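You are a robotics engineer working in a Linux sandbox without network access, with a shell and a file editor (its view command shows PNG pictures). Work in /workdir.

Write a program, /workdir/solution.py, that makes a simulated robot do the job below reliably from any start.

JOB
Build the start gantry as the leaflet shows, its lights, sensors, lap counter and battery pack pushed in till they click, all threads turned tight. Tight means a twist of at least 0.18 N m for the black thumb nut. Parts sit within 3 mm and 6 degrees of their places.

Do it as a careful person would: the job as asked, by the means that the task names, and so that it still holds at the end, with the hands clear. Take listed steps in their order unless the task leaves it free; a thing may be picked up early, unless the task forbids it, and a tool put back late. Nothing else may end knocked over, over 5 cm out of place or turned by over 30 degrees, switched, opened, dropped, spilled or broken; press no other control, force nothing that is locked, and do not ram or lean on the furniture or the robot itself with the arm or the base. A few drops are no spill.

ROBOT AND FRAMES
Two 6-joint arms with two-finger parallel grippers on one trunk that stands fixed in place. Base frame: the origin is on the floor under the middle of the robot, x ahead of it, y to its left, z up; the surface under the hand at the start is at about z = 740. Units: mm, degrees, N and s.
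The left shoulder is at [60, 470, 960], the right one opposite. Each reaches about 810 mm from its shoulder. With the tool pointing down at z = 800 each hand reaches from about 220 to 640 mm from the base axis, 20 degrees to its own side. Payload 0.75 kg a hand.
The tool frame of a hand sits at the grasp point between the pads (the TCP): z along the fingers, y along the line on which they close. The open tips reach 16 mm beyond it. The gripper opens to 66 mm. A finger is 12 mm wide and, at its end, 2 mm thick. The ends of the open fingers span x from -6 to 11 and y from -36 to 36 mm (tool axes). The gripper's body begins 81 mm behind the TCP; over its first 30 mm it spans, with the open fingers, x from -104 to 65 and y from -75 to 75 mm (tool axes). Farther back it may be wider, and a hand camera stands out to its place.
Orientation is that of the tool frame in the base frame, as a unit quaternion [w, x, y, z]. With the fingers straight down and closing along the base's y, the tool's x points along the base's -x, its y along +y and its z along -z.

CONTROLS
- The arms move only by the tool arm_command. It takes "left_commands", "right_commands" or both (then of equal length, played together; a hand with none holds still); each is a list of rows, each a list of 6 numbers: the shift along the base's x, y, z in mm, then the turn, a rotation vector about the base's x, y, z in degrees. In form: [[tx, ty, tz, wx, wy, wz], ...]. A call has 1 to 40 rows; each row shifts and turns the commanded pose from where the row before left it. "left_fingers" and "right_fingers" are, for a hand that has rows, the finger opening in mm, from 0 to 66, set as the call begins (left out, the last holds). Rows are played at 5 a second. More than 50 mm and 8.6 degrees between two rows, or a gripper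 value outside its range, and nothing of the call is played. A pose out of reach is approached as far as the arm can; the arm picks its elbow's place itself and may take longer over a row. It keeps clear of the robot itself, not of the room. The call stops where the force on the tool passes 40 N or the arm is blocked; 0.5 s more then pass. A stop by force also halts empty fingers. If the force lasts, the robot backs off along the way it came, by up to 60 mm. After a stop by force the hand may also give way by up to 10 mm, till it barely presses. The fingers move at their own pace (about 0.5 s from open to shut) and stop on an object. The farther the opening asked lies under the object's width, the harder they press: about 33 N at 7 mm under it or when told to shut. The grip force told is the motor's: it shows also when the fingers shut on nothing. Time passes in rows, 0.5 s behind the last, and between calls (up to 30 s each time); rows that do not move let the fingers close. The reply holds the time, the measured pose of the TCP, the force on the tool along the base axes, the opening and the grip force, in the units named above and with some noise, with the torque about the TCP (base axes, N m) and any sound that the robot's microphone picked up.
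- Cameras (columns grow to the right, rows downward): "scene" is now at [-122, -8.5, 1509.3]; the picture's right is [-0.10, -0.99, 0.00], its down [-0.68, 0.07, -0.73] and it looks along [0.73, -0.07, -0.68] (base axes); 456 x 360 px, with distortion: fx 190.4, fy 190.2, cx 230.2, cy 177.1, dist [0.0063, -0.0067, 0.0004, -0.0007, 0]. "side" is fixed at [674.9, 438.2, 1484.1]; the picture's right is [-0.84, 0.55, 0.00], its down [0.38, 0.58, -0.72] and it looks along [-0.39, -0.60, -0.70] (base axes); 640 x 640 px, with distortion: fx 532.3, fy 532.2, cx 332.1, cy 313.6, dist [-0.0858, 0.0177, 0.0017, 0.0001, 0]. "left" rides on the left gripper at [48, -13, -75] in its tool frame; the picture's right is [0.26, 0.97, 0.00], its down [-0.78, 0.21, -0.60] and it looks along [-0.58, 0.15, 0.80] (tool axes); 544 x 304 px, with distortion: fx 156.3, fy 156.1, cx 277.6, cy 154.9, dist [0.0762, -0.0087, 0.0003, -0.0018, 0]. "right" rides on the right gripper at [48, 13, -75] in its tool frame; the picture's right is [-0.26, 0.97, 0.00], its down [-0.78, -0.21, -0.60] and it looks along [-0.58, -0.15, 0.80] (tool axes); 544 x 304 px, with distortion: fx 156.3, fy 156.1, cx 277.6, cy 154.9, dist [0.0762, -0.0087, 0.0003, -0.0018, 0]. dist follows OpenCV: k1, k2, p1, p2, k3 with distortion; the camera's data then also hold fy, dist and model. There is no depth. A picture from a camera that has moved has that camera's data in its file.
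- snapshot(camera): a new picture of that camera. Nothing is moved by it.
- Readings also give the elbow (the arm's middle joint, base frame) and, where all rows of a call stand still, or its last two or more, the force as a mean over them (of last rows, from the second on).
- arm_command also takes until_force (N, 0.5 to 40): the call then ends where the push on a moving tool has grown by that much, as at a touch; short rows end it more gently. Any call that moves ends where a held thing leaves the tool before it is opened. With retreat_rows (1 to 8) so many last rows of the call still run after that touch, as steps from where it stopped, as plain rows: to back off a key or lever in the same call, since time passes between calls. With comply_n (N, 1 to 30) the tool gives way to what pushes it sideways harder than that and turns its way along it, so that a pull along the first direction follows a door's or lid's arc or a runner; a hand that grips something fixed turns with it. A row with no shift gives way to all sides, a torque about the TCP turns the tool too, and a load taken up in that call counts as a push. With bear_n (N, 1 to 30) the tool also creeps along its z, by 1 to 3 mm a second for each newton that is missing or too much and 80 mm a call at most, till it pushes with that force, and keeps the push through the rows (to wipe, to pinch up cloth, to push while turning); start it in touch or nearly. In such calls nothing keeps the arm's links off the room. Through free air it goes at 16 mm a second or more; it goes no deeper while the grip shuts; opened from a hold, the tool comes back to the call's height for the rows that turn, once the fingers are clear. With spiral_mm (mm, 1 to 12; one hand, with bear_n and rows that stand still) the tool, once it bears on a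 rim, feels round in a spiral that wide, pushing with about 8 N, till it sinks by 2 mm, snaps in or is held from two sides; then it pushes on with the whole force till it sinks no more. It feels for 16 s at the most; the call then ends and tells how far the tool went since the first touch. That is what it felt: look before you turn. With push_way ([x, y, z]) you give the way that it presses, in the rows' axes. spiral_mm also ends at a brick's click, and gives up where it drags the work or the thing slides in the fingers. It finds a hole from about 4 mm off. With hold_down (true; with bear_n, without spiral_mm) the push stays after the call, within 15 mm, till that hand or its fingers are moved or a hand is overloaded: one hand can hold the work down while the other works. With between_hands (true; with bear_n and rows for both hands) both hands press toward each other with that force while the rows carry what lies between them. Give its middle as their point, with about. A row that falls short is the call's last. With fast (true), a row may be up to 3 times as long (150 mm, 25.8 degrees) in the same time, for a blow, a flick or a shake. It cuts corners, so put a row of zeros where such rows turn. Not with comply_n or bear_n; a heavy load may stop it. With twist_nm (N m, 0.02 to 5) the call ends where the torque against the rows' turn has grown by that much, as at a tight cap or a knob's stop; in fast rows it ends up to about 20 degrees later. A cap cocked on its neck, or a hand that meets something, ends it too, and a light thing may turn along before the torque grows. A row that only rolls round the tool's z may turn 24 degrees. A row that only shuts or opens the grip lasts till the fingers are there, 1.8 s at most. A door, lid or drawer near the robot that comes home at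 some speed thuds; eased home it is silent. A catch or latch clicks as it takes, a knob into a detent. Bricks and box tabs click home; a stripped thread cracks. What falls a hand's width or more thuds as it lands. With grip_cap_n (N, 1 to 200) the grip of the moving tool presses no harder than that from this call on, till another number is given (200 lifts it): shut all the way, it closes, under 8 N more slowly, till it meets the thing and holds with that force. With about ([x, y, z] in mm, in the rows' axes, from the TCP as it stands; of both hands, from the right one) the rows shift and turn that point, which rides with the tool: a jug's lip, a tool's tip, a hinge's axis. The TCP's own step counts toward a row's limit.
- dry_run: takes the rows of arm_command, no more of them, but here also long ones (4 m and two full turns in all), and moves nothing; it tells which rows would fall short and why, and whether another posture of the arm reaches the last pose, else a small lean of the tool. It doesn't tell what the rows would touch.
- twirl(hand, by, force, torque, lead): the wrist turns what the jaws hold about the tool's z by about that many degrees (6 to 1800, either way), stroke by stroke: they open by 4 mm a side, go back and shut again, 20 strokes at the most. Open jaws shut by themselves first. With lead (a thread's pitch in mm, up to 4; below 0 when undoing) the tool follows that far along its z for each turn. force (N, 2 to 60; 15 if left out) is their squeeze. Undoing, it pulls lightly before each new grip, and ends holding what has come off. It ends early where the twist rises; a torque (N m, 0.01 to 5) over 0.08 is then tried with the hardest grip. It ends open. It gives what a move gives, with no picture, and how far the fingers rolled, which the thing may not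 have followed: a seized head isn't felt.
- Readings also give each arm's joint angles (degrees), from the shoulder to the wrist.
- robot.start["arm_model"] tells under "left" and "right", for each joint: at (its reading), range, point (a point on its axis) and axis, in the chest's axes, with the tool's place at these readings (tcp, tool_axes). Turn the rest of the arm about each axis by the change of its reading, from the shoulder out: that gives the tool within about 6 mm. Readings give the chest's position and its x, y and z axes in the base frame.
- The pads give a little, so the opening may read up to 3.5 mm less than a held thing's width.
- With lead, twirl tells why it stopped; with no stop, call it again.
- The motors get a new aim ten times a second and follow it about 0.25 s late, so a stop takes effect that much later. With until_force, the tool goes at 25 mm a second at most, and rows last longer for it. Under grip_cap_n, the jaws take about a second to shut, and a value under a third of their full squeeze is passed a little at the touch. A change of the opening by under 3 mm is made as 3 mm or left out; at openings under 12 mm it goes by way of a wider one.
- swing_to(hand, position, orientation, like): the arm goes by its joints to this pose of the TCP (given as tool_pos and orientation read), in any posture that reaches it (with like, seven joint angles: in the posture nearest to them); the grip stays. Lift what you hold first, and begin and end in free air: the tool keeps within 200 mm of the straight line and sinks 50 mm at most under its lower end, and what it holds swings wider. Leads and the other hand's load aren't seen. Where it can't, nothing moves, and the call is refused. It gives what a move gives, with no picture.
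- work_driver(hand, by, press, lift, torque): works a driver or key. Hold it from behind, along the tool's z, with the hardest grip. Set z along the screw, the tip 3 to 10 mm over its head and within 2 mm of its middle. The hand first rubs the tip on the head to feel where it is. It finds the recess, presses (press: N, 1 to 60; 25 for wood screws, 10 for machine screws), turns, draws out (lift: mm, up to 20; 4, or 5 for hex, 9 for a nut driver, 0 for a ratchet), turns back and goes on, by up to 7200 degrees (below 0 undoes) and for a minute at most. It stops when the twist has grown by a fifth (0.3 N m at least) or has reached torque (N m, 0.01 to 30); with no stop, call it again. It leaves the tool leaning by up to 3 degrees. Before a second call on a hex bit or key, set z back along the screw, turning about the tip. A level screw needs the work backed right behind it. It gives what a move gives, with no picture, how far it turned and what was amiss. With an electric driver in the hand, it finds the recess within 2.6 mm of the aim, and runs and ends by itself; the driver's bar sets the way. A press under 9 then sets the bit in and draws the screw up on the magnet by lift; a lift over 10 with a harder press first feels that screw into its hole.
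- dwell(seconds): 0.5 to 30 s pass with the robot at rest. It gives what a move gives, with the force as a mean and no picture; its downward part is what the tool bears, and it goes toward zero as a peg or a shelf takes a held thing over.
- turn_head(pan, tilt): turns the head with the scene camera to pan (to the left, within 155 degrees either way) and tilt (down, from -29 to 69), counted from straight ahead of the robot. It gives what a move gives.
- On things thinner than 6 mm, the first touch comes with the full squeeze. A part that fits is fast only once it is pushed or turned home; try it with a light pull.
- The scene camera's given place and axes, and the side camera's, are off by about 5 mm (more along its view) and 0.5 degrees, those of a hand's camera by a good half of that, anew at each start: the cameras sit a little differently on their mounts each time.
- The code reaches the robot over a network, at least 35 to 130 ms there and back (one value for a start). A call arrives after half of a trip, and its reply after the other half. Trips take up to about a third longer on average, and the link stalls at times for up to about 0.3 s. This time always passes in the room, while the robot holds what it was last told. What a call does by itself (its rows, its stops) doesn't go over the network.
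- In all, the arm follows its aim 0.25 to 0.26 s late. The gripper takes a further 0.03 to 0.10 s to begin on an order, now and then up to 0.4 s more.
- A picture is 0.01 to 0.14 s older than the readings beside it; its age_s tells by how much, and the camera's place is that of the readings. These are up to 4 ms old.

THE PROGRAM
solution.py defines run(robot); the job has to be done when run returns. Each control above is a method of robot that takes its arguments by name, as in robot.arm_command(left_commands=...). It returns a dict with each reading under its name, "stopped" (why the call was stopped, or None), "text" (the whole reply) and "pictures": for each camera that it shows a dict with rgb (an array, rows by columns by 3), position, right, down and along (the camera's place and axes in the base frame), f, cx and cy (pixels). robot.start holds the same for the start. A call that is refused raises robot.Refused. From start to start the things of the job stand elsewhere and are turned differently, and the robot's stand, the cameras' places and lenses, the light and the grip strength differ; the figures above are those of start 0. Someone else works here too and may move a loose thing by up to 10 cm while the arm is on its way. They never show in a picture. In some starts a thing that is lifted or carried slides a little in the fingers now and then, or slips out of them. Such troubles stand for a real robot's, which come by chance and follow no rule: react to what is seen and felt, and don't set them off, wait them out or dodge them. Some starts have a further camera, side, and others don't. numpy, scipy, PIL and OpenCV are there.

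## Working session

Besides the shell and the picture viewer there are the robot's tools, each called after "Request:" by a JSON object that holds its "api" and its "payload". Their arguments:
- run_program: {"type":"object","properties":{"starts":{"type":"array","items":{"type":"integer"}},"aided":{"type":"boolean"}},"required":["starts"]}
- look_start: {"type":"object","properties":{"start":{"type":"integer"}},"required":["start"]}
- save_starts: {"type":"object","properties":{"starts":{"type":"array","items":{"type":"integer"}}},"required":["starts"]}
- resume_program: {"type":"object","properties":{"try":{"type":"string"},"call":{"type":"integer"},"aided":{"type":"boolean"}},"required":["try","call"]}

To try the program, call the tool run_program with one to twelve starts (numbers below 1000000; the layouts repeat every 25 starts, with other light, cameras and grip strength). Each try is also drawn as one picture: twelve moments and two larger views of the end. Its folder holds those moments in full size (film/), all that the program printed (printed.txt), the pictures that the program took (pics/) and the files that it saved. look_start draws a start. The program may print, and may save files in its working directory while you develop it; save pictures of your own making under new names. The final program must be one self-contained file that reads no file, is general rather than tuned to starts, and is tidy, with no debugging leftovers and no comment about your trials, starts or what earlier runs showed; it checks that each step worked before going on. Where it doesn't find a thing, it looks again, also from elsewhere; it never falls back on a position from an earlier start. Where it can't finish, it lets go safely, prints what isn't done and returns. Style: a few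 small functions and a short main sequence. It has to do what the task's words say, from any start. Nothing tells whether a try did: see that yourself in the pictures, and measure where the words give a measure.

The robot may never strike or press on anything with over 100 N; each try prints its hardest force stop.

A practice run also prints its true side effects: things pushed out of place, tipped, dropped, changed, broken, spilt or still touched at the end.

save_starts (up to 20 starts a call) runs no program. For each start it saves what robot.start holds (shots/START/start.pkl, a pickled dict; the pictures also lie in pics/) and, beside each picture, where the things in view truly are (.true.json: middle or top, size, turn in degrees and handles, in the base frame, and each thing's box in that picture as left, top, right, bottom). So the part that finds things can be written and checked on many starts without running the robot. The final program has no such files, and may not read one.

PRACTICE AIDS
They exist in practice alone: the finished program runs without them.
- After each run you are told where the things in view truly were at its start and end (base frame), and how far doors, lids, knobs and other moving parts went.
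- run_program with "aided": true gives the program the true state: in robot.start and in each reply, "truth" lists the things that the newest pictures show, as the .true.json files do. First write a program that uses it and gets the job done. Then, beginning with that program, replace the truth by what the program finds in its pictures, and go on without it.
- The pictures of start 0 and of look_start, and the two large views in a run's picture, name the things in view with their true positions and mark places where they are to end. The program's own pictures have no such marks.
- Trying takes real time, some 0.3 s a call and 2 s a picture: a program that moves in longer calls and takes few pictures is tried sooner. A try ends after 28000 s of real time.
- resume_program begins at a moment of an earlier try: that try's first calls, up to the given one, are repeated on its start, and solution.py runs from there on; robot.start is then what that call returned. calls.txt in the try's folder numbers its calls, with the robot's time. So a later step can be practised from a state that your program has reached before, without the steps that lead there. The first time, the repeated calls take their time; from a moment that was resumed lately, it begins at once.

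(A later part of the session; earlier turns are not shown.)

```bash
cd /workdir/dev; ls; wc -l src/*.py; ls /workdir | head -50
```

```text
all30.sh
build.sh
cal.pkl
cal2.pkl
cmds.py
crop.py
dims.py
dims2.py
dry.py
e2.py
e3.py
ed.py
fake.py
found.pkl
head.py
kin.py
lib.py
mem.log
ov.py
ov2.py
seg.sh
sh.py
src
src_old1
src_old2
t1.py
t10.py
t11.py
t12.py
t13.py
t14.py
t15.py
t16.py
t17.py
t18.py
t19.py
t2.py
t20.py
t21.py
t22.py
t23.py
t24.py
t25.py
t26.py
t27.py
t28.py
t29.py
t3.py
t30.py
t31.py
t32.py
t33.py
t34.py
t35.py
t36.py
t37.py
t38.py
t4.py
t40.py
t41.py
t42.py
t43.py
t44.py
t45.py
t46.py
t47.py
t5.py
t6.py
t7.py
t8.py
t9.py
tr.py
util.py
x0.py
x1.py
y0.py
y1.py
y2.py
y3.py
y4.py
yz.py
z0.py
z1.py
z2.py
z3.py
   78 src/a_geom.py
  107 src/b_shapes.py
  101 src/c_models.py
  231 src/d_vision.py
  168 src/e_arm.py
  182 src/f_world.py
  142 src/g_look.py
  175 src/h_find.py
  120 src/i_plan.py
  357 src/j_skills.py
  113 src/k_main.py
 1774 total
__pycache__
dev
kin0.py
pics
runs
shots
solution.py
start0
up.py
v
```

```bash
cd /workdir/dev; cat src/a_geom.py src/b_shapes.py src/c_models.py
```

```text
import re
from contextlib import suppress

import cv2
import numpy as np
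from scipy.optimize import least_squares
from scipy.spatial import ConvexHull
from scipy.spatial.transform import Rotation

# ---------------------------------------------------------------- geometry
# A pose is a 4x4 matrix, or a stack of them; lengths are in mm and angles in degrees.

X, Y, Z = np.eye(3)


def unit(v):
    return np.asarray(v, float) / (np.linalg.norm(v, axis=-1, keepdims=True) + 1e-12)


def rot(vector):
    return Rotation.from_rotvec(np.array(vector, float), degrees=True).as_matrix()


def grid(*ranges):
    return np.stack(np.meshgrid(*ranges, indexing='ij'), -1).astype(float)


def rotvec(R):
    return Rotation.from_matrix(np.array(R[..., :3, :3])).as_rotvec(degrees=True)


def angle(a, b):
    return float(np.degrees(np.arccos(np.clip(unit(a) @ unit(b), -1, 1))))


def wrap(a, period=360.0):
    return (a + period / 2) % period - period / 2


def heading(v):
    return float(np.degrees(np.arctan2(v[1], v[0])))


def level(azimuth):
    return rot(azimuth * Z) @ X


def align(a, b):
    """The shortest turn that takes direction a to direction b."""
    return rot(unit(np.cross(a, b) + 1e-6 * Y) * angle(a, b))


def pose(p=(0, 0, 0), R=np.eye(3)):
    T = np.zeros(np.broadcast_shapes(np.shape(p)[:-1], np.shape(R)[:-2]) + (4, 4))
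    T[..., :3, :3], T[..., :3, 3], T[..., 3, 3] = R, p, 1
    return T


def inv(T):
    return np.linalg.inv(T)


def apply(T, points):
    return np.asarray(points) @ T[..., :3, :3].swapaxes(-1, -2) + (T[:, None, :3, 3] if T.ndim > 2 else T[:3, 3])


def shifted(T, shift):
    return pose(T[..., :3, 3] + shift, T[..., :3, :3])


def nudged(T, step):
    """T shifted by step[:3] and turned by step[3:] about its own origin, in the outer axes."""
    return pose(T[..., :3, 3] + step[..., :3], rot(step[..., 3:]) @ T[..., :3, :3])


def difference(A, B):
    """The step that nudges B onto A."""
    return np.concatenate([A[..., :3, 3] - B[..., :3, 3], rotvec(A[..., :3, :3] @ B[..., :3, :3].swapaxes(-1, -2))], -1)


# ---------------------------------------------------------------- shapes
# Every thing is a list of convex solids of one colour each.

# name: typical red, green and blue; hue and its tolerance; the ranges of saturation and of brightness
COLOURS = dict(table=((118, 148, 118), 120, 40, (0.11, 0.42), (45, 400)),
               mirror=((105, 125, 105), 0, 200, (-1, 2), (-99, 400)),
               plate=((82, 82, 82), 0, 200, (-1, 0.17), (50, 135)),
               white=((215, 213, 195), 20, 200, (-1, 0.17), (140, 400)),
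               steel=((165, 160, 145), 45, 55, (-1, 0.3), (75, 400)),
               black=((32, 32, 32), 0, 200, (-1, 0.45), (-99, 72)),
               pit=((35, 32, 28), 0, 200, (-1, 2), (-99, 85)),
               hand=((25, 25, 22), 0, 200, (-1, 2), (-99, 50)),
               red=((165, 42, 33), 2, 12, (0.45, 2), (35, 400)),
               orange=((205, 105, 35), 23, 9, (0.62, 2), (50, 400)),
               wood=((150, 115, 68), 35, 10, (0.33, 0.7), (40, 400)),
               yellow=((200, 165, 35), 48, 10, (0.5, 2), (50, 400)),
               olive=((65, 68, 46), 72, 26, (0.17, 0.5), (30, 130)),
               green=((38, 135, 58), 133, 25, (0.46, 2), (30, 400)),
               blue=((42, 80, 150), 218, 22, (0.35, 2), (35, 400)),
               purple=((85, 42, 115), 275, 30, (0.28, 2), (25, 400)))
CODE = {name: i for i, name in enumerate(COLOURS)}
PALETTE = np.array([entry[0] for entry in COLOURS.values()], float)


class Solid:
    """A convex body. With `face` it is a print on a surface that looks that way."""

    def __init__(self, points, colour, face=None, traced=True):
        points = np.asarray(points, float)
        if face is not None:
            points = np.vstack([points, points - 0.02 * np.asarray(face)])
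        hull = ConvexHull(points)
        planes = hull.equations
        self.points, self.colour, self.flat = points[hull.vertices], CODE[colour], face is not None
        self.planes = planes[np.unique(planes.round(4) + 0.0, axis=0, return_index=True)[1]]
        self.middle = (points.min(0) + points.max(0)) / 2
        self.radius = np.linalg.norm(points - self.middle, axis=1).max()
        self.half, self.round = points.max(0) - self.middle, len(points) > 40
        self.facets = np.concatenate([points[hull.simplices], planes[:, None, :3]], 1)
        self.edges = []
        for i, neighbours in enumerate(hull.neighbors if traced else []):
            for k, j in enumerate(neighbours):
                n, m = planes[i, :3], planes[j, :3]
                if i < j and n @ m < 0.9999 and (face is None or max(n @ face, m @ face) > 0.99):
                    ends = points[np.delete(hull.simplices[i], k)]
                    self.edges.append(np.vstack([ends, n, m] if face is None else [ends, face, face]))

    def height(self, points):
        """About how far points lie outside the solid."""
        return (points @ self.planes[:, :3].T + self.planes[:, 3]).max(-1)

    def distance(self, points):
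        """How far points lie outside the box or the upright cylinder round the solid."""
        offsets = np.abs(points - self.middle)
        if self.round:
            offsets[:, :2] = np.hypot(offsets[:, :1], offsets[:, 1:2]) * [1, 0] - [0, 1e3]
        offsets -= self.half
        return np.linalg.norm(np.maximum(offsets, 0), axis=1) + np.minimum(offsets.max(1), 0)

    def entry(self, origin, rays):
        """How far each unit ray goes till it enters the solid."""
        slope = rays @ self.planes[:, :3].T
        t = -(self.planes[:, :3] @ origin + self.planes[:, 3]) / np.where(slope == 0, 1e-12, slope)
        first, last = np.where(slope < 0, t, 0).max(1), np.where(slope >= 0, t, np.inf).min(1)
        return np.where((first <= last) & (last > 0), first, np.inf)


class Shape:
    def __init__(self, *solids, dots=500):
        self.solids = solids
        self.edges = np.array([e for s in solids for e in s.edges]).reshape(-1, 4, 3)
        self.owner = np.array([i for i, s in enumerate(solids) for _ in s.edges], int)
        self.points = np.vstack([s.points for s in solids])
        self.middle = (self.points.min(0) + self.points.max(0)) / 2
        self.radius = np.linalg.norm(self.points - self.middle, axis=1).max()
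        self.scatter(dots)

    def scatter(self, count):
        """Spread dots evenly over the outer surface, each with its normal and colour."""
        a, b, c, normals = np.vstack([s.facets for s in self.solids]).transpose(1, 0, 2)
        owners = np.array([i for i, s in enumerate(self.solids) for _ in s.facets])
        areas = np.linalg.norm(np.cross(b - a, c - a), axis=1) / 2
        self.dot_area, k = areas.sum() / count, np.arange(count) + 0.5
        i = np.searchsorted(np.cumsum(areas), k * self.dot_area)
        u, v = np.sqrt((np.cumsum(areas)[i] - k * self.dot_area) / areas[i])[:, None], (k * 0.618034 % 1)[:, None]
        dots = a[i] + u * ((b - a)[i] + v * (c - b)[i])
        lifted = dots + np.multiply.outer([0.05, 0.1, 0.15, 0.2], normals[i]) - 0.01 * normals[i]
        bare = np.all([(s.height(lifted) > 0).all(0) | (owners[i] == j) for j, s in enumerate(self.solids)], 0)
        self.dots, self.normals = dots[bare], normals[i][bare]
        self.colours = np.array([s.colour for s in self.solids])[owners[i][bare]]


def box(xs, ys, zs, colour, **options):
    return Solid([(x, y, z) for x in np.atleast_1d(xs) for y in np.atleast_1d(ys) for z in np.atleast_1d(zs)],
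                 colour, **options)


def lathe(profile, colour, x=0.0, y=0.0, **options):
    turns = np.radians(np.arange(7.5, 360, 15))
    return Solid([(x + 1.005 * r * np.cos(a), y + 1.005 * r * np.sin(a), z) for r, z in profile for a in turns],
                 colour, **options)


def span(middle, width):
    return middle - width / 2, middle + width / 2


# ---------------------------------------------------------------- the things
# A thing's frame lies at the middle of its foot, with the axes that it has in the finished gantry.

TABLE, PLATE = 740.0, 6.0


def socket(x, y, outer, inner, top, colour):
    (a, b), (c, d), (e, f), (g, h) = span(x, outer[0]), span(y, outer[1]), span(x, inner[0]), span(y, inner[1])
    return [box(xs, ys, (PLATE, top), colour)
            for xs, ys in [((a, e), (c, d)), ((f, b), (c, d)), ((e, f), (c, g)), ((e, f), (h, d))]]


def base_shape(squares):
    solids = [box(span(0, 110), span(0, 350), (0, PLATE), 'plate'),
              box((9.5, 39.5), span(0, 239), PLATE + 0.2, 'black' if squares else 'mirror', face=Z)]
    solids += [box(span(14.5 + 10 * i, 10), span(9.955 * (11.5 - j), 9.955), PLATE + 0.25, 'white', face=Z)
               for i in range(3) for j in range(24) if squares and (i + j) % 2 == 0]
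    solids += [box((-54.3, 2.3), span(y, 3.2), PLATE + 0.1, 'white', face=Z) for y in (-108, 0, 108)]
    solids += [] if squares else [box(span(0, 140), span(0, 380), 0, 'table', face=Z)]
    solids += socket(-33, 140, (22.8, 46.8), (8.8, 32.8), 16.5, 'black')
    solids += socket(-33, -148, (26.3, 35.3), (18.3, 27.3), 21.8, 'black')
    for y in (-150, 150):
        solids += socket(25, y, (33.1, 33.1), (22.8, 22.8), 25.6, 'red')
    return Shape(*solids, dots=1200)


def post_shape():
    groove = box(11.05, span(0, 3.8), (24, 78), 'pit', face=X)
    return Shape(box(span(0, 22), span(0, 22), (0, 80), 'mirror'), box(span(0, 22), span(0, 22), 80.05, 'steel', face=Z),
                 lathe([(3, 80), (3, 106)], 'steel'),
                 *[Solid(groove.points @ rot(a * Z).T, 'pit', face=level(a)) for a in (0, 90, 180, 270)], dots=900)


def beam_shape():
    rings = [(88, 'blue', 12.3, 6.3), (40, 'red', 9.4, 3.2), (0, 'yellow', 9.4, 3.2), (-40, 'green', 9.4, 3.2),
             (-88, 'blue', 12.3, 6.3)]
    return Shape(box(span(0, 32), span(0, 332), (0, 16), 'white'),
                 *[lathe([(outer, 16.05)], colour, y=y, face=Z) for y, colour, outer, _ in rings],
                 *[lathe([(inner, 16.1)], 'pit', y=y, face=Z) for y, _, _, inner in rings],
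                 *[lathe([(3.3, 16.1)], 'pit', y=y, face=Z) for y in (-150, 150)], dots=1500)


def light_shape(colour):
    dome = [(11, 22)] + [(11 * np.cos(a), 36 + 8 * np.sin(a)) for a in np.radians([0, 20, 40, 60, 78])]
    return Shape(lathe([(1.2, 0), (3, 3), (3, 13)], 'steel'), lathe([(12, 13), (12, 22)], 'black'), lathe(dome, colour))


def finger_shape(side):
    tip = [(-2.2, 0, 16.5), (-2.2, 1.2, 16.5), (8.1, 0, 16.5), (8.1, 1.2, 16.5), (19.1, 4.4, -35.5), (19.1, 21.2, -35.5),
           (-25.9, 6, -54.5), (-25.9, 20, -54.5)]
    root = [(x, y, z) for x, z in [(19.1, -35.5), (23, -44.5), (28, -49.5), (30.5, -56), (28, -62), (-10, -62), (-10, -55)]
            for y in (7, 24)]
    return Shape(Solid(np.multiply(tip, [1, side, 1]), 'hand'), Solid(np.multiply(root, [1, side, 1]), 'hand', traced=False))


BASE, BLURRED_BASE, POST, BEAM = base_shape(True), base_shape(False), post_shape(), beam_shape()
LIGHTS = {colour: light_shape(colour) for colour in ('red', 'yellow', 'green')}
NUT = Shape(lathe([(8, 0), (8, 4.5)], 'black'), lathe([(12.85, 4.5), (12.85, 14.5)], 'black'))
SENSOR = Shape(lathe([(4.5, 0), (6, 1.5), (6, 22)], 'black'), lathe([(10, 22), (10, 35), (9, 37.2), (7, 38)], 'blue'),
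               lathe([(3.5, 38.3)], 'white', face=Z))
COUNTER = Shape(box(span(0, 8), span(0, 31), (0, 10), 'black'), box(span(0, 18), span(0, 54), (10, 46), 'orange'),
                box(-9.05, span(0, 50), (18, 44), 'olive', face=-X))
BATTERY = Shape(box(span(0, 17.5), span(0, 26.5), (0, 48), 'purple'), box(-8.8, span(0, 23), (18.5, 45), 'yellow', face=-X))
HOLDER = Shape(box((-78, 21), span(0, 138), (0, 24), 'wood'), box((21, 77), span(0, 138), (0, 4), 'wood'),
               box(span(54, 20), span(25, 46), (4, 16), 'wood'), box(span(54, 9), span(25, 34), 16.05, 'pit', face=Z),
               *[lathe([(4.2, 24.05)], 'pit', -54, y, face=Z) for y in (-45.5, 0, 45.5)],
               *[lathe([(6.7, 24.05)], 'pit', -4, y, face=Z) for y in (-26, 26)])
EASEL = pose(R=rot(27 * Y))
LEAFLET = Shape(*[box((0, 3), (y, y + 105), (z, z + 99), 'white') for y in range(-210, 210, 105) for z in (0, 99, 198)])
FINGERS = {side: finger_shape(side) for side in (-1, 1)}
TIPS = np.array([2.8, 0, 16.5])  # between the ends of the fingers, in the tool's frame


class Sort:
    """What the parts of one kind share.

    colour is the one to look for; fold is the symmetry about z; rests are the directions that may point up, each with
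    the cost of setting the part down so; holds are (point, closing axis, width, cost) for the fingers.
    """

    def __init__(self, name, count, shape, colour, fold, rests, holds):
        self.name, self.count, self.shape, self.colour = name, count, shape, CODE[colour]
        self.spins = pose(R=rot(np.outer(np.arange(fold) * 360 / fold, Z)))
        self.rests, self.holds = rests, holds


NEVER = np.inf
BEAMS = Sort('beam', 1, BEAM, 'yellow', 1, [(Z, 0)], [((0, 0, 10), X, 32, 0)])
COUNTERS = Sort('lap counter', 1, COUNTER, 'orange', 1, [(X, 0), (-X, 0), (Y, 1), (-Y, 1), (-Z, 0.5), (Z, 2.5)],
                [((0, 0, 30), Y, 54, 0), ((0, 0, 23), Z, 46, 0.5), *[((0, y, 31), X, 18, 1) for y in (-14, 0, 14)]])
BATTERIES = Sort('battery pack', 1, BATTERY, 'purple', 1, [(X, 0), (-X, 0), (Y, 0.2), (-Y, 0.2), (Z, 0.7), (-Z, 0.7)],
                 [((0, 0, 24), Y, 26.5, 0), ((0, 0, 35), Y, 26.5, 0), ((0, 0, 33), X, 17.5, 0), ((0, 0, 24), Z, 48, 0.5)])
LAMPS = [Sort(colour + ' light', 1, shape, colour, 24, [(rot(4 * Y) @ X, 0.5), (Z, NEVER)],
              [((0, 0, 30), Y, 22, 0), ((0, 0, 22), Z, 44, 0.5)]) for colour, shape in LIGHTS.items()]
SENSORS = Sort('lane sensor', 2, SENSOR, 'blue', 24, [(X, 0.5), (-Z, NEVER), (Z, NEVER)],
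               [((0, 0, 31), Y, 20, 0), ((0, 0, 19), Z, 38, 0.5)])
POSTS = Sort('post', 2, POST, 'steel', 4, [(Z, 0), (X, 0)], [((0, 0, 64), Y, 22, 0)])
NUTS = Sort('thumb nut', 2, NUT, 'black', 24, [(Z, 0), (-Z, 0)], [((0, 0, 9.5), Y, 26, 0)])
SORTS = [BEAMS, COUNTERS, BATTERIES, *LAMPS, SENSORS, POSTS, NUTS]
```

```bash
cd /workdir/dev; cat src/d_vision.py src/e_arm.py
```

```text
# ---------------------------------------------------------------- pictures and fitting

GAMMA = 1.35


class View:
    """A picture with its lens and the pose of its camera."""

    def __init__(self, picture, camera=None):
        self.rgb = np.asarray(picture['rgb'], np.float32)
        self.focal = np.array([picture['f'], picture.get('fy', picture['f'])])
        self.centre = np.array([picture['cx'], picture['cy']])
        self.lens = np.array(picture.get('dist', np.zeros(5)), float)
        axes = np.column_stack([picture['right'], picture['down'], picture['along']])
        self.given = pose(picture['position'], Rotation.from_matrix(axes).as_matrix())
        self.camera = self.given if camera is None else camera
        self.size = np.array(self.rgb.shape[1::-1])

    def pixels(self, points):
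        """Pixels of points given in the camera's frame."""
        depth = np.maximum(points[..., 2], 1e-3)
        x, y = points[..., 0] / depth, points[..., 1] / depth
        k1, k2, p1, p2, k3 = self.lens
        r2 = np.minimum(x * x + y * y, 5.0)
        gain = 1 + r2 * (k1 + r2 * (k2 + r2 * k3))
        bent = [x * gain + 2 * p1 * x * y + p2 * (r2 + 2 * np.minimum(x * x, 5)),
                y * gain + 2 * p2 * x * y + p1 * (r2 + 2 * np.minimum(y * y, 5))]
        return np.where(points[..., 2:] > 1, np.stack(bent, -1) * self.focal + self.centre, -1e4)

    def project(self, points):
        return self.pixels(apply(inv(self.camera), points))

    def rays(self, pixels):
        """Unit rays through pixels, in the camera's frame."""
        goal = (np.asarray(pixels, float) - self.centre) / self.focal
        flat = goal.copy()
        for _ in range(8):
            ahead = np.concatenate([flat, np.ones_like(flat[..., :1])], -1)
            flat += 0.85 * (goal - (self.pixels(10 * ahead) - self.centre) / self.focal)
        return unit(np.concatenate([flat, np.ones_like(flat[..., :1])], -1))

    def on_plane(self, pixels, z):
        rays = self.rays(pixels) @ self.camera[:3, :3].T
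        return self.camera[:3, 3] + rays * (z - self.camera[2, 3]) / np.minimum(rays[..., 2:], -1e-3)

    def inside(self, pixels, margin=2):
        return ((pixels >= margin) & (pixels <= self.size - 1 - margin)).all(-1)

    def sample(self, pixels, image=None):
        grid = pixels.astype(np.float32)
        return cv2.remap(self.rgb if image is None else image, grid[..., 0], grid[..., 1], cv2.INTER_CUBIC,
                         borderMode=cv2.BORDER_REPLICATE)

    def balance(self, table):
        """Take out the colour cast, so that the points `table` have the table's colour, and class the pixels."""
        pixels = self.project(table)
        seen = self.sample(pixels[self.inside(pixels)][None])[0]
        seen = seen[(seen[:, 1] > 1.04 * np.maximum(seen[:, 0], seen[:, 2])) & (seen[:, 1] > 60)]
        if len(seen) > 10:
            self.rgb *= (PALETTE[CODE['table']] / np.median(seen, 0)).astype(np.float32)
        hue, saturation, brightness = cv2.split(cv2.cvtColor(cv2.GaussianBlur(self.rgb, (0, 0), 0.6), cv2.COLOR_RGB2HSV))

        def within(values, low, high, softness):
            return np.clip(np.minimum(values - low, high - values) / softness + 0.5, 0, 1)

        pale = within(saturation, -1, 0.135, 0.04)
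        self.likeness = np.array([200 * np.maximum(within(wrap(hue - middle), -width, width, 6), pale)
                                  * within(saturation, *rich, 0.08) * within(brightness, *bright, 24) - 100
                                  for _, middle, width, rich, bright in COLOURS.values()], np.int8)
        self.likeness[CODE['mirror']] = np.maximum(np.minimum(self.likeness[CODE['table']], 0), self.likeness[CODE['steel']]) // 3
        backdrop = self.likeness[[CODE['table'], CODE['wood']]].max(0).clip(0) * (brightness > 60)
        self.likeness[CODE['red']:] = np.maximum(self.likeness[CODE['red']:], -25 - 0.75 * backdrop)
        self.explain([])

    def explain(self, things):
        """Rate each pixel for each colour from -100 to 100; with 0 where known things hide it or account for it."""
        self.evidence = self.likeness.copy()
        for shape, T in things:
            masks = {}
            for solid in shape.solids:
                pixels = self.pixels(apply(T, solid.points))
                if (pixels > -1e4).all():
                    mask = masks.setdefault(solid.colour, np.zeros(self.rgb.shape[:2], np.uint8))
                    cv2.fillConvexPoly(mask, cv2.convexHull(pixels.round().astype(np.int32)), 1)
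            for colour, mask in masks.items():
                mask = cv2.dilate(mask, np.ones((3, 3), np.uint8))
                for image in self.evidence[:CODE['red']] if colour < CODE['red'] else self.evidence[colour:colour + 1]:
                    image[(mask > 0) & (image > 0)] = 0
                if colour == CODE['hand']:
                    self.evidence[:, mask > 0] = 0


def match(shape, poses, views, stride=1):
    """For each pose: the evidence for the shape's colours where it would appear, and how much of it was seen."""
    score, seen = np.zeros((2, len(poses)))
    for view in views:
        T = (inv(view.camera) @ poses).astype(np.float32)
        points = apply(T, np.float32(shape.dots[::stride]))
        facing = -np.einsum('nmk,nmk->nm', np.float32(shape.normals[::stride]) @ T[:, :3, :3].swapaxes(1, 2), points)
        n, m = np.nonzero(facing > 0)
        points = points[n, m]
        pixels = view.pixels(points)
        areas = stride * shape.dot_area * view.focal[0] ** 2 * facing[n, m] / np.linalg.norm(points, axis=1) ** 3
        u, v = np.clip(pixels + 0.5, 0, view.size - 1).astype(int).T
        values = 0.01 * view.evidence[shape.colours[stride * m], v, u] * view.inside(pixels, 0)
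        score += np.bincount(n, areas * values, len(poses))
        seen += np.bincount(n, areas * np.abs(values), len(poses))
    return score, seen


def climb(shape, poses, views, spread, rounds=9, brood=24):
    """Improve each pose by random steps about the shape's middle, of shrinking size. Returns the best first."""
    centre, rng = pose(shape.middle), np.random.default_rng(0)
    poses = poses @ centre
    for size in np.geomspace(1, 0.15, rounds):
        steps = rng.normal(size=(len(poses), brood, 6)) * size * np.asarray(spread)
        steps[:, 0] = 0
        trials = nudged(np.repeat(poses, brood, 0), steps.reshape(-1, 6))
        scores = match(shape, trials @ inv(centre), views)[0].reshape(-1, brood)
        poses = trials.reshape(-1, brood, 4, 4)[np.arange(len(poses)), scores.argmax(1)]
    return poses[np.argsort(-scores.max(1))] @ inv(centre)


def cast(things, rays):
    """For camera rays and (shape, pose in the camera's frame) pairs: depth, thing, solid and colour hit first."""
    depth = np.full(len(rays), np.inf)
    hit = np.tile([-1, -1, CODE['table']], (len(rays), 1))
    for i, (shape, T) in enumerate(things):
        origin, local = inv(T)[:3, 3], rays @ T[:3, :3]

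        def passing(body, among):
            offset = body.middle - origin
            return among[offset @ offset - (local[among] @ offset) ** 2 < body.radius ** 2]

        near = passing(shape, np.arange(len(rays)))
        for j, solid in enumerate(shape.solids if len(near) else []):
            index = passing(solid, near)
            t = solid.entry(origin, local[index])
            nearer = t < depth[index]
            depth[index[nearer]], hit[index[nearer]] = t[nearer], (i, j, solid.colour)
    return depth, hit[:, 0], hit[:, 1], hit[:, 2]


def outline(view, things, which, spacing):
    """Visible points on the colour edges of things[which]: model points, pixels, normals and colour steps."""
    shape, T = things[which]
    a, b, n, m = shape.edges.transpose(1, 0, 2)
    sight = inv(T)[:3, 3] - a
    front, other = (n * sight).sum(1) > 0, (m * sight).sum(1) > 0
    sharp = ((n * m).sum(1) < 0.6) | (n == m).all(1)
    shown = (front != other) | (front & sharp)
    a, b, owner = a[shown], b[shown], shape.owner[shown]
    ends = apply(T, a), apply(T, b)
    length = np.linalg.norm(unit(ends[0]) - unit(ends[1]), axis=1) * view.focal[0]
    marks = np.arange(spacing / 2, length.sum(), spacing)
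    i = np.searchsorted(np.cumsum(length), marks)
    points = b[i] + (a - b)[i] * ((np.cumsum(length)[i] - marks) / length[i])[:, None]
    seen = apply(T, points)
    pixels = view.pixels(seen)
    normals = unit(view.pixels(apply(T, points + 0.05 * unit(b - a)[i])) - pixels) @ [[0, 1], [-1, 0]]
    good = view.inside(pixels, 3)
    points, seen, pixels, normals, owner = points[good], seen[good], pixels[good], normals[good], owner[i][good]
    sides = [cast(things, view.rays(pixels + s * normals)) for s in (-1.0, 1.0)]
    own = [(thing == which) & (solid == owner) for _, thing, solid, _ in sides]
    hidden = [~o & (s[0] < np.linalg.norm(seen, axis=1) - 3) & ((s[1] != which) | (s[3] == CODE['hand']))
              for o, s in zip(own, sides)]
    steps = PALETTE[sides[1][3]] - PALETTE[sides[0][3]]
    good = (own[0] != own[1]) & ~hidden[0] & ~hidden[1] & (np.linalg.norm(steps, axis=1) > 40)
    return points[good], pixels[good], normals[good], steps[good]


def find_edges(view, pixels, normals, steps, reach):
    """Along each normal, the three places most like the expected colour step, and how like it they are."""
    s = np.arange(-reach - 1.0, reach + 1.01, 0.5)
    lines = pixels[:, None] + s[:, None] * normals[:, None]
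    aside = 0.7 * normals[:, None, ::-1] * [1, -1]
    profile = (view.sample(lines - aside) + view.sample(lines) + view.sample(lines + aside)) / 3
    mean = np.maximum(profile.mean(1, keepdims=True), 25)
    profile = mean * (np.maximum(profile, 0) / mean) ** GAMMA / GAMMA
    change = profile[:, 2:] - profile[:, :-2]
    rise = (change * unit(steps)[:, None]).sum(2)
    likeness = np.clip(rise / (np.linalg.norm(change, axis=2) + 1), 0, 1) ** 3
    strength = np.minimum(rise / (0.2 * np.linalg.norm(steps, axis=1, keepdims=True)), 1 + rise / 300) * likeness
    before, here, after = rise[:, :-2], rise[:, 1:-1], rise[:, 2:]
    strength = np.where((here >= before) & (here > after) & (here > 5), strength[:, 1:-1], 0)
    places = s[2:-2] + 0.25 * (before - after) / np.minimum(before - 2 * here + after, -1e-6)
    best = np.argsort(-strength, axis=1)[:, :3]
    return np.take_along_axis(places, best, 1), np.take_along_axis(strength, best, 1)


def fit_edges(views, arrange, fitted, spread, reaches=(6, 3, 2), spacing=2.5, noise=0.7):
    """Find the parameters x (prior: 0 +- spread) for which the things' edges lie on the pictures' edges.

    arrange(x) gives, for each view, (shape, pose in the camera's frame) pairs; `fitted` says which are traced.
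    Returns x, its covariance, and for each traced thing the number of edge points and the share that agree.
    """
    spread = np.asarray(spread, float)
    x, information = np.zeros(len(spread)), np.diag(spread ** -2.0)
    counts = np.zeros((len(fitted), 2))
    for reach in reaches:
        scenes, data = arrange(x), []
        for v, view in enumerate(views):
            for k, which in enumerate(fitted):
                points, pixels, normals, steps = outline(view, scenes[v], which, spacing)
                if len(points):
                    data.append((v, k, points, pixels, normals, *find_edges(view, pixels, normals, steps, reach)))
        if not data:
            break

        def offsets(x):
            scenes = arrange(x)
            return np.concatenate([((views[v].pixels(apply(scenes[v][fitted[k]][1], points)) - pixels) * normals).sum(1)
                                   for v, k, points, pixels, normals, *_ in data])

        places, strengths = (np.vstack([d[i] for d in data]) for i in (5, 6))
        start, origin = x.copy(), offsets(x)
        J = np.column_stack([(offsets(x + 0.01 * s * e) - origin) / (0.01 * s) for s, e in zip(spread, np.eye(len(x)))])
        for width in np.r_[np.geomspace(reach, 0.7, 8), 0.7, 0.7]:
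            misses = places - (origin + J @ (x - start))[:, None]
            weights = strengths / (1 + (misses / width) ** 2) ** 2
            best = np.arange(len(misses)), weights.argmax(1)
            miss, weight = misses[best], weights[best] / noise ** 2
            information = J.T @ (J * weight[:, None]) + np.diag(spread ** -2.0)
            x = x + np.linalg.solve(information, J.T @ (weight * miss) - x / spread ** 2)
        agree = (np.abs(miss) < 0.9) & (strengths[best] > 0.25)
        owner = np.concatenate([np.full(len(d[2]), d[1]) for d in data])
        counts = np.array([[(owner == k).sum(), agree[owner == k].sum() / max((owner == k).sum(), 1)]
                           for k in range(len(fitted))])
    return x, np.linalg.inv(information), counts


# ---------------------------------------------------------------- kinematics
# These functions take and give stacks of joint angles and poses.

SIDES = dict(left=-1.0, right=1.0)
UPPER_ARM, FOREARM, HAND_LENGTH = np.array([59.6, 0, 300]), 300.0, 199.75
LOWEST, HIGHEST = np.array([[-150, -95, 22, -166, 16, -166], [150, 64, 168, 166, 119, 166]])


def shoulder(side):
    return np.array([60, -470 * side, 960])


def chain(side, q):
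    """The tool's poses, and a point on and the direction of each joint's axis."""
    frames, axes = [np.eye(3)], []
    for angles, axis in zip(np.atleast_2d(q).T, (side * Z, Y, Y, side * Z, Y, side * Z)):
        frames.append(frames[-1] @ rot(np.outer(angles, axis)))
        axes.append(frames[-1] @ axis)
    elbow = shoulder(side) + frames[2] @ UPPER_ARM
    wrist, root = elbow + FOREARM * frames[3] @ Z, shoulder(side) + 0 * elbow
    tool = pose(wrist + HAND_LENGTH * frames[6] @ Z, frames[6])
    return tool, np.stack([root, root, elbow, wrist, wrist, wrist], 1), np.stack(axes, 1)


def unchain(side, T):
    """Joint angles for the tool's poses; NaN where they are out of reach."""
    x, y, z = (T[:, :3, 3] - HAND_LENGTH * T[:, :3, 2] - shoulder(side)).T
    upper, crook = np.linalg.norm(UPPER_ARM), np.arctan2(UPPER_ARM[0], UPPER_ARM[2])
    cosine = (x * x + y * y + z * z - upper ** 2 - FOREARM ** 2) / (2 * upper * FOREARM)
    bend = np.arccos(np.clip(cosine, -1, 1))
    lift = np.arctan2(np.hypot(x, y), z) - np.arctan2(FOREARM * np.sin(bend), upper + FOREARM * np.cos(bend))
    waist = np.arctan2(y, x)
    M = (rot(np.outer(np.degrees(waist), Z)) @ rot(np.outer(np.degrees(lift + bend), Y))).transpose(0, 2, 1) @ T[:, :3, :3]
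    q = np.column_stack([side * waist, lift - crook, bend + crook, side * np.arctan2(M[:, 1, 2], M[:, 0, 2]),
                         np.arccos(np.clip(M[:, 2, 2], -1, 1)), side * np.arctan2(M[:, 2, 1], -M[:, 2, 0])])
    return np.where(cosine[:, None] < 1, np.degrees(q), np.nan)


def jacobian(side, q, point):
    """The shift of a point that rides with the tool, and the tool's turn, for a degree of each joint."""
    _, origins, axes = chain(side, q)
    return np.vstack([np.radians(np.cross(axes[0], point - origins[0])).T, axes[0].T])


def gravity(side, q):
    """The moment of the arm's own weight on each joint, in N m."""
    tool, origins, axes = chain(side, q)
    links = [((origins[:, 0] + origins[:, 2]) / 2, 2), ((origins[:, 2] + origins[:, 3]) / 2, 3),
             (tool[:, :3] @ [-10, 0, -130, 1], 6)]
    return sum((axes * np.cross(middle[:, None] - origins, -0.0078 * Z)).sum(2) * (np.arange(6) < borne_by)
               for middle, borne_by in links)


# ---------------------------------------------------------------- the arms

MOUNTS = dict(left=pose([48.2, -12.7, -74.6], rot([-31.13, -23.98, 72.42])),
              right=pose([48.2, 12.7, -74.6], rot([-25.67, -33.36, 100.78])))
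DROOP = np.array([0.3, 0.157, 0.118, 1.0, 0.44, 1.0])  # degrees that a joint sinks under its command for each N m
PLAY = np.array([0.1, 0.18, 0.2, 0.05, 0.07, 0.05])    # degrees that a command leads before the joint's friction yields
GRIND = np.array([0, 0.08, 0.05, 0, 0.17, 0])          # and more of them for each N m
GIVE = np.array([0.7, 0.28, 0.2, 1.2, 0.4, 4.0])       # degrees that a joint gives way for each N m of a push


class Flaws:
    """How an arm differs from its readings: joint zeros, sag, the place of its foot and its camera's seat."""

    SPREAD = np.r_[1.2, 0.7, 0.7, 3, 3, 3, 0.01, 0.1, 0.15, 0.7, 0.7, 0.7, 14, 12, 4, 2, 2, 4, 0.3, 0.3, 0.3]

    def __init__(self, name, values=np.zeros(21)):
        self.side, self.values = SIDES[name], values
        self.zeros, self.sag, self.foot = values[:6], values[6:12], values[12:15]
        self.mount = MOUNTS[name] @ pose(values[15:18], rot(values[18:]))

    def tools(self, q):
        return pose(self.foot) @ chain(self.side, q + self.zeros + self.sag * gravity(self.side, q))[0]

    def joints(self, tools):
        q = unchain(self.side, pose(-self.foot) @ tools.reshape(-1, 4, 4)) - self.zeros
        return q - self.sag * gravity(self.side, np.nan_to_num(q))


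class Arm:
    """One arm. `aim` is its commanded pose where that is known, `grip` the pose of the held part in the tool's frame."""

    def __init__(self, world, name):
        self.world, self.robot, self.name, self.side = world, world.robot, name, SIDES[name]
        self.flaws, self.aim, self.held, self.grip = Flaws(name), None, None, None
        self.way, self.trim, self.trims, self.clicked = 0, 0, 0, False
        self.read(self.robot.start)

    def read(self, reply):
        """Take in a reply; the tool's pose refines the coarsely rounded joint angles."""
        q = np.delete(np.array(reply[self.name + '_joint angles'], float), 2)
        turn = Rotation.from_quat(np.roll(reply[self.name + '_orientation'], -1)).as_matrix()
        told, weights = pose(reply[self.name + '_tool_pos'], turn), np.repeat([0.4, 0.7], 3)
        J = jacobian(self.side, q, told[:3, 3]) * weights[:, None]
        self.q = q + np.linalg.solve(J.T @ J + np.eye(6), J.T @ (weights * difference(told, chain(self.side, q)[0][0])))
        self.width, self.force = reply[self.name + '_grip_width'], np.array(reply[self.name + '_force'])
        self.moment = np.array(reply[self.name + '_moment'])
        self.clicked |= bool(re.search('heard.*(snap|click)', reply['text']))
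        if self.held and self.width < 12:
            part, self.held, self.aim = self.held, None, None
            part.T = self.tool @ self.grip
            raise Lost(part)
        return reply

    @property
    def tool(self):
        return self.flaws.tools(self.q[None])[0]

    def command(self, rows, **options):
        try:
            reply = self.robot.arm_command(**{self.name + '_commands': np.asarray(rows).tolist()}, **options)
        except self.robot.Refused as refusal:
            raise Trouble(str(refusal)) from refusal
        if self.read(reply)['stopped']:
            self.aim = None
            raise Stopped(reply['stopped'])

    def fingers(self, opening, rows=3):
        if self.aim is None:
            self.anchor()
        self.command(np.zeros((rows, 6)), **{self.name + '_fingers': float(np.clip(opening, 0, 66))})

    def eased(self, q, way=0):
        """The commands that bring the joints to q as they move that way, or let them hang there at rest."""
        moments = gravity(self.side, q)
        return q - DROOP * moments + way * (PLAY + GRIND * np.abs(moments))

    def anchor(self):
        """Make the commanded pose known again, as is needed at the start and after a stop."""
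        aim = chain(self.side, self.eased(self.q))[0][0]
        turn = np.roll(Rotation.from_matrix(aim[:3, :3]).as_quat(), 1)
        try:
            self.read(self.robot.swing_to(hand=self.name, position=aim[:3, 3].tolist(), orientation=turn.tolist()))
        except self.robot.Refused:
            NOTE('** anchor refused')
        self.aim = aim

    def play(self, commands, **options):
        """Send joint commands as rows, split where they are too long."""
        if self.aim is None:
            self.anchor()
        aims = [self.aim]
        for goal in chain(self.side, commands)[0]:
            step = difference(goal, aims[-1])
            parts = int(max(np.linalg.norm(step[:3]) / 45, np.linalg.norm(step[3:]) / 8.4)) + 1
            aims += list(nudged(aims[-1], np.outer(np.arange(1, parts + 1) / parts, step)))
        for first in range(0, len(aims) - 1, 40):
            batch = np.array(aims[first:first + 41])
            self.command(difference(batch[1:], batch[:-1]), **options)
            self.aim = batch[-1]

    def follow(self, path, **options):
        """Move through joint angles, each joint's command leading by its play."""
        steps = np.diff(np.vstack([self.q, path]), axis=0)
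        commands = self.eased(path, np.where(np.abs(steps) > 0.02, np.sign(steps), 0))
        self.play(np.vstack([commands, commands[-1]]), **options)

    def between(self, start, goal, pace=1.0):
        """Joint angles from start to goal in steps that fit into rows, slowing down at the end."""
        tools = chain(self.side, np.linspace(start, goal, 21))[0]
        steps = difference(tools[1:], tools[:-1]).reshape(-1, 2, 3)
        count = int(20 * (np.linalg.norm(steps, axis=2) / [32, 6]).max() / pace) + 1
        shares = np.r_[np.arange(1, count), count - 0.3, count] / count
        return start + np.outer(shares, goal - start)
```

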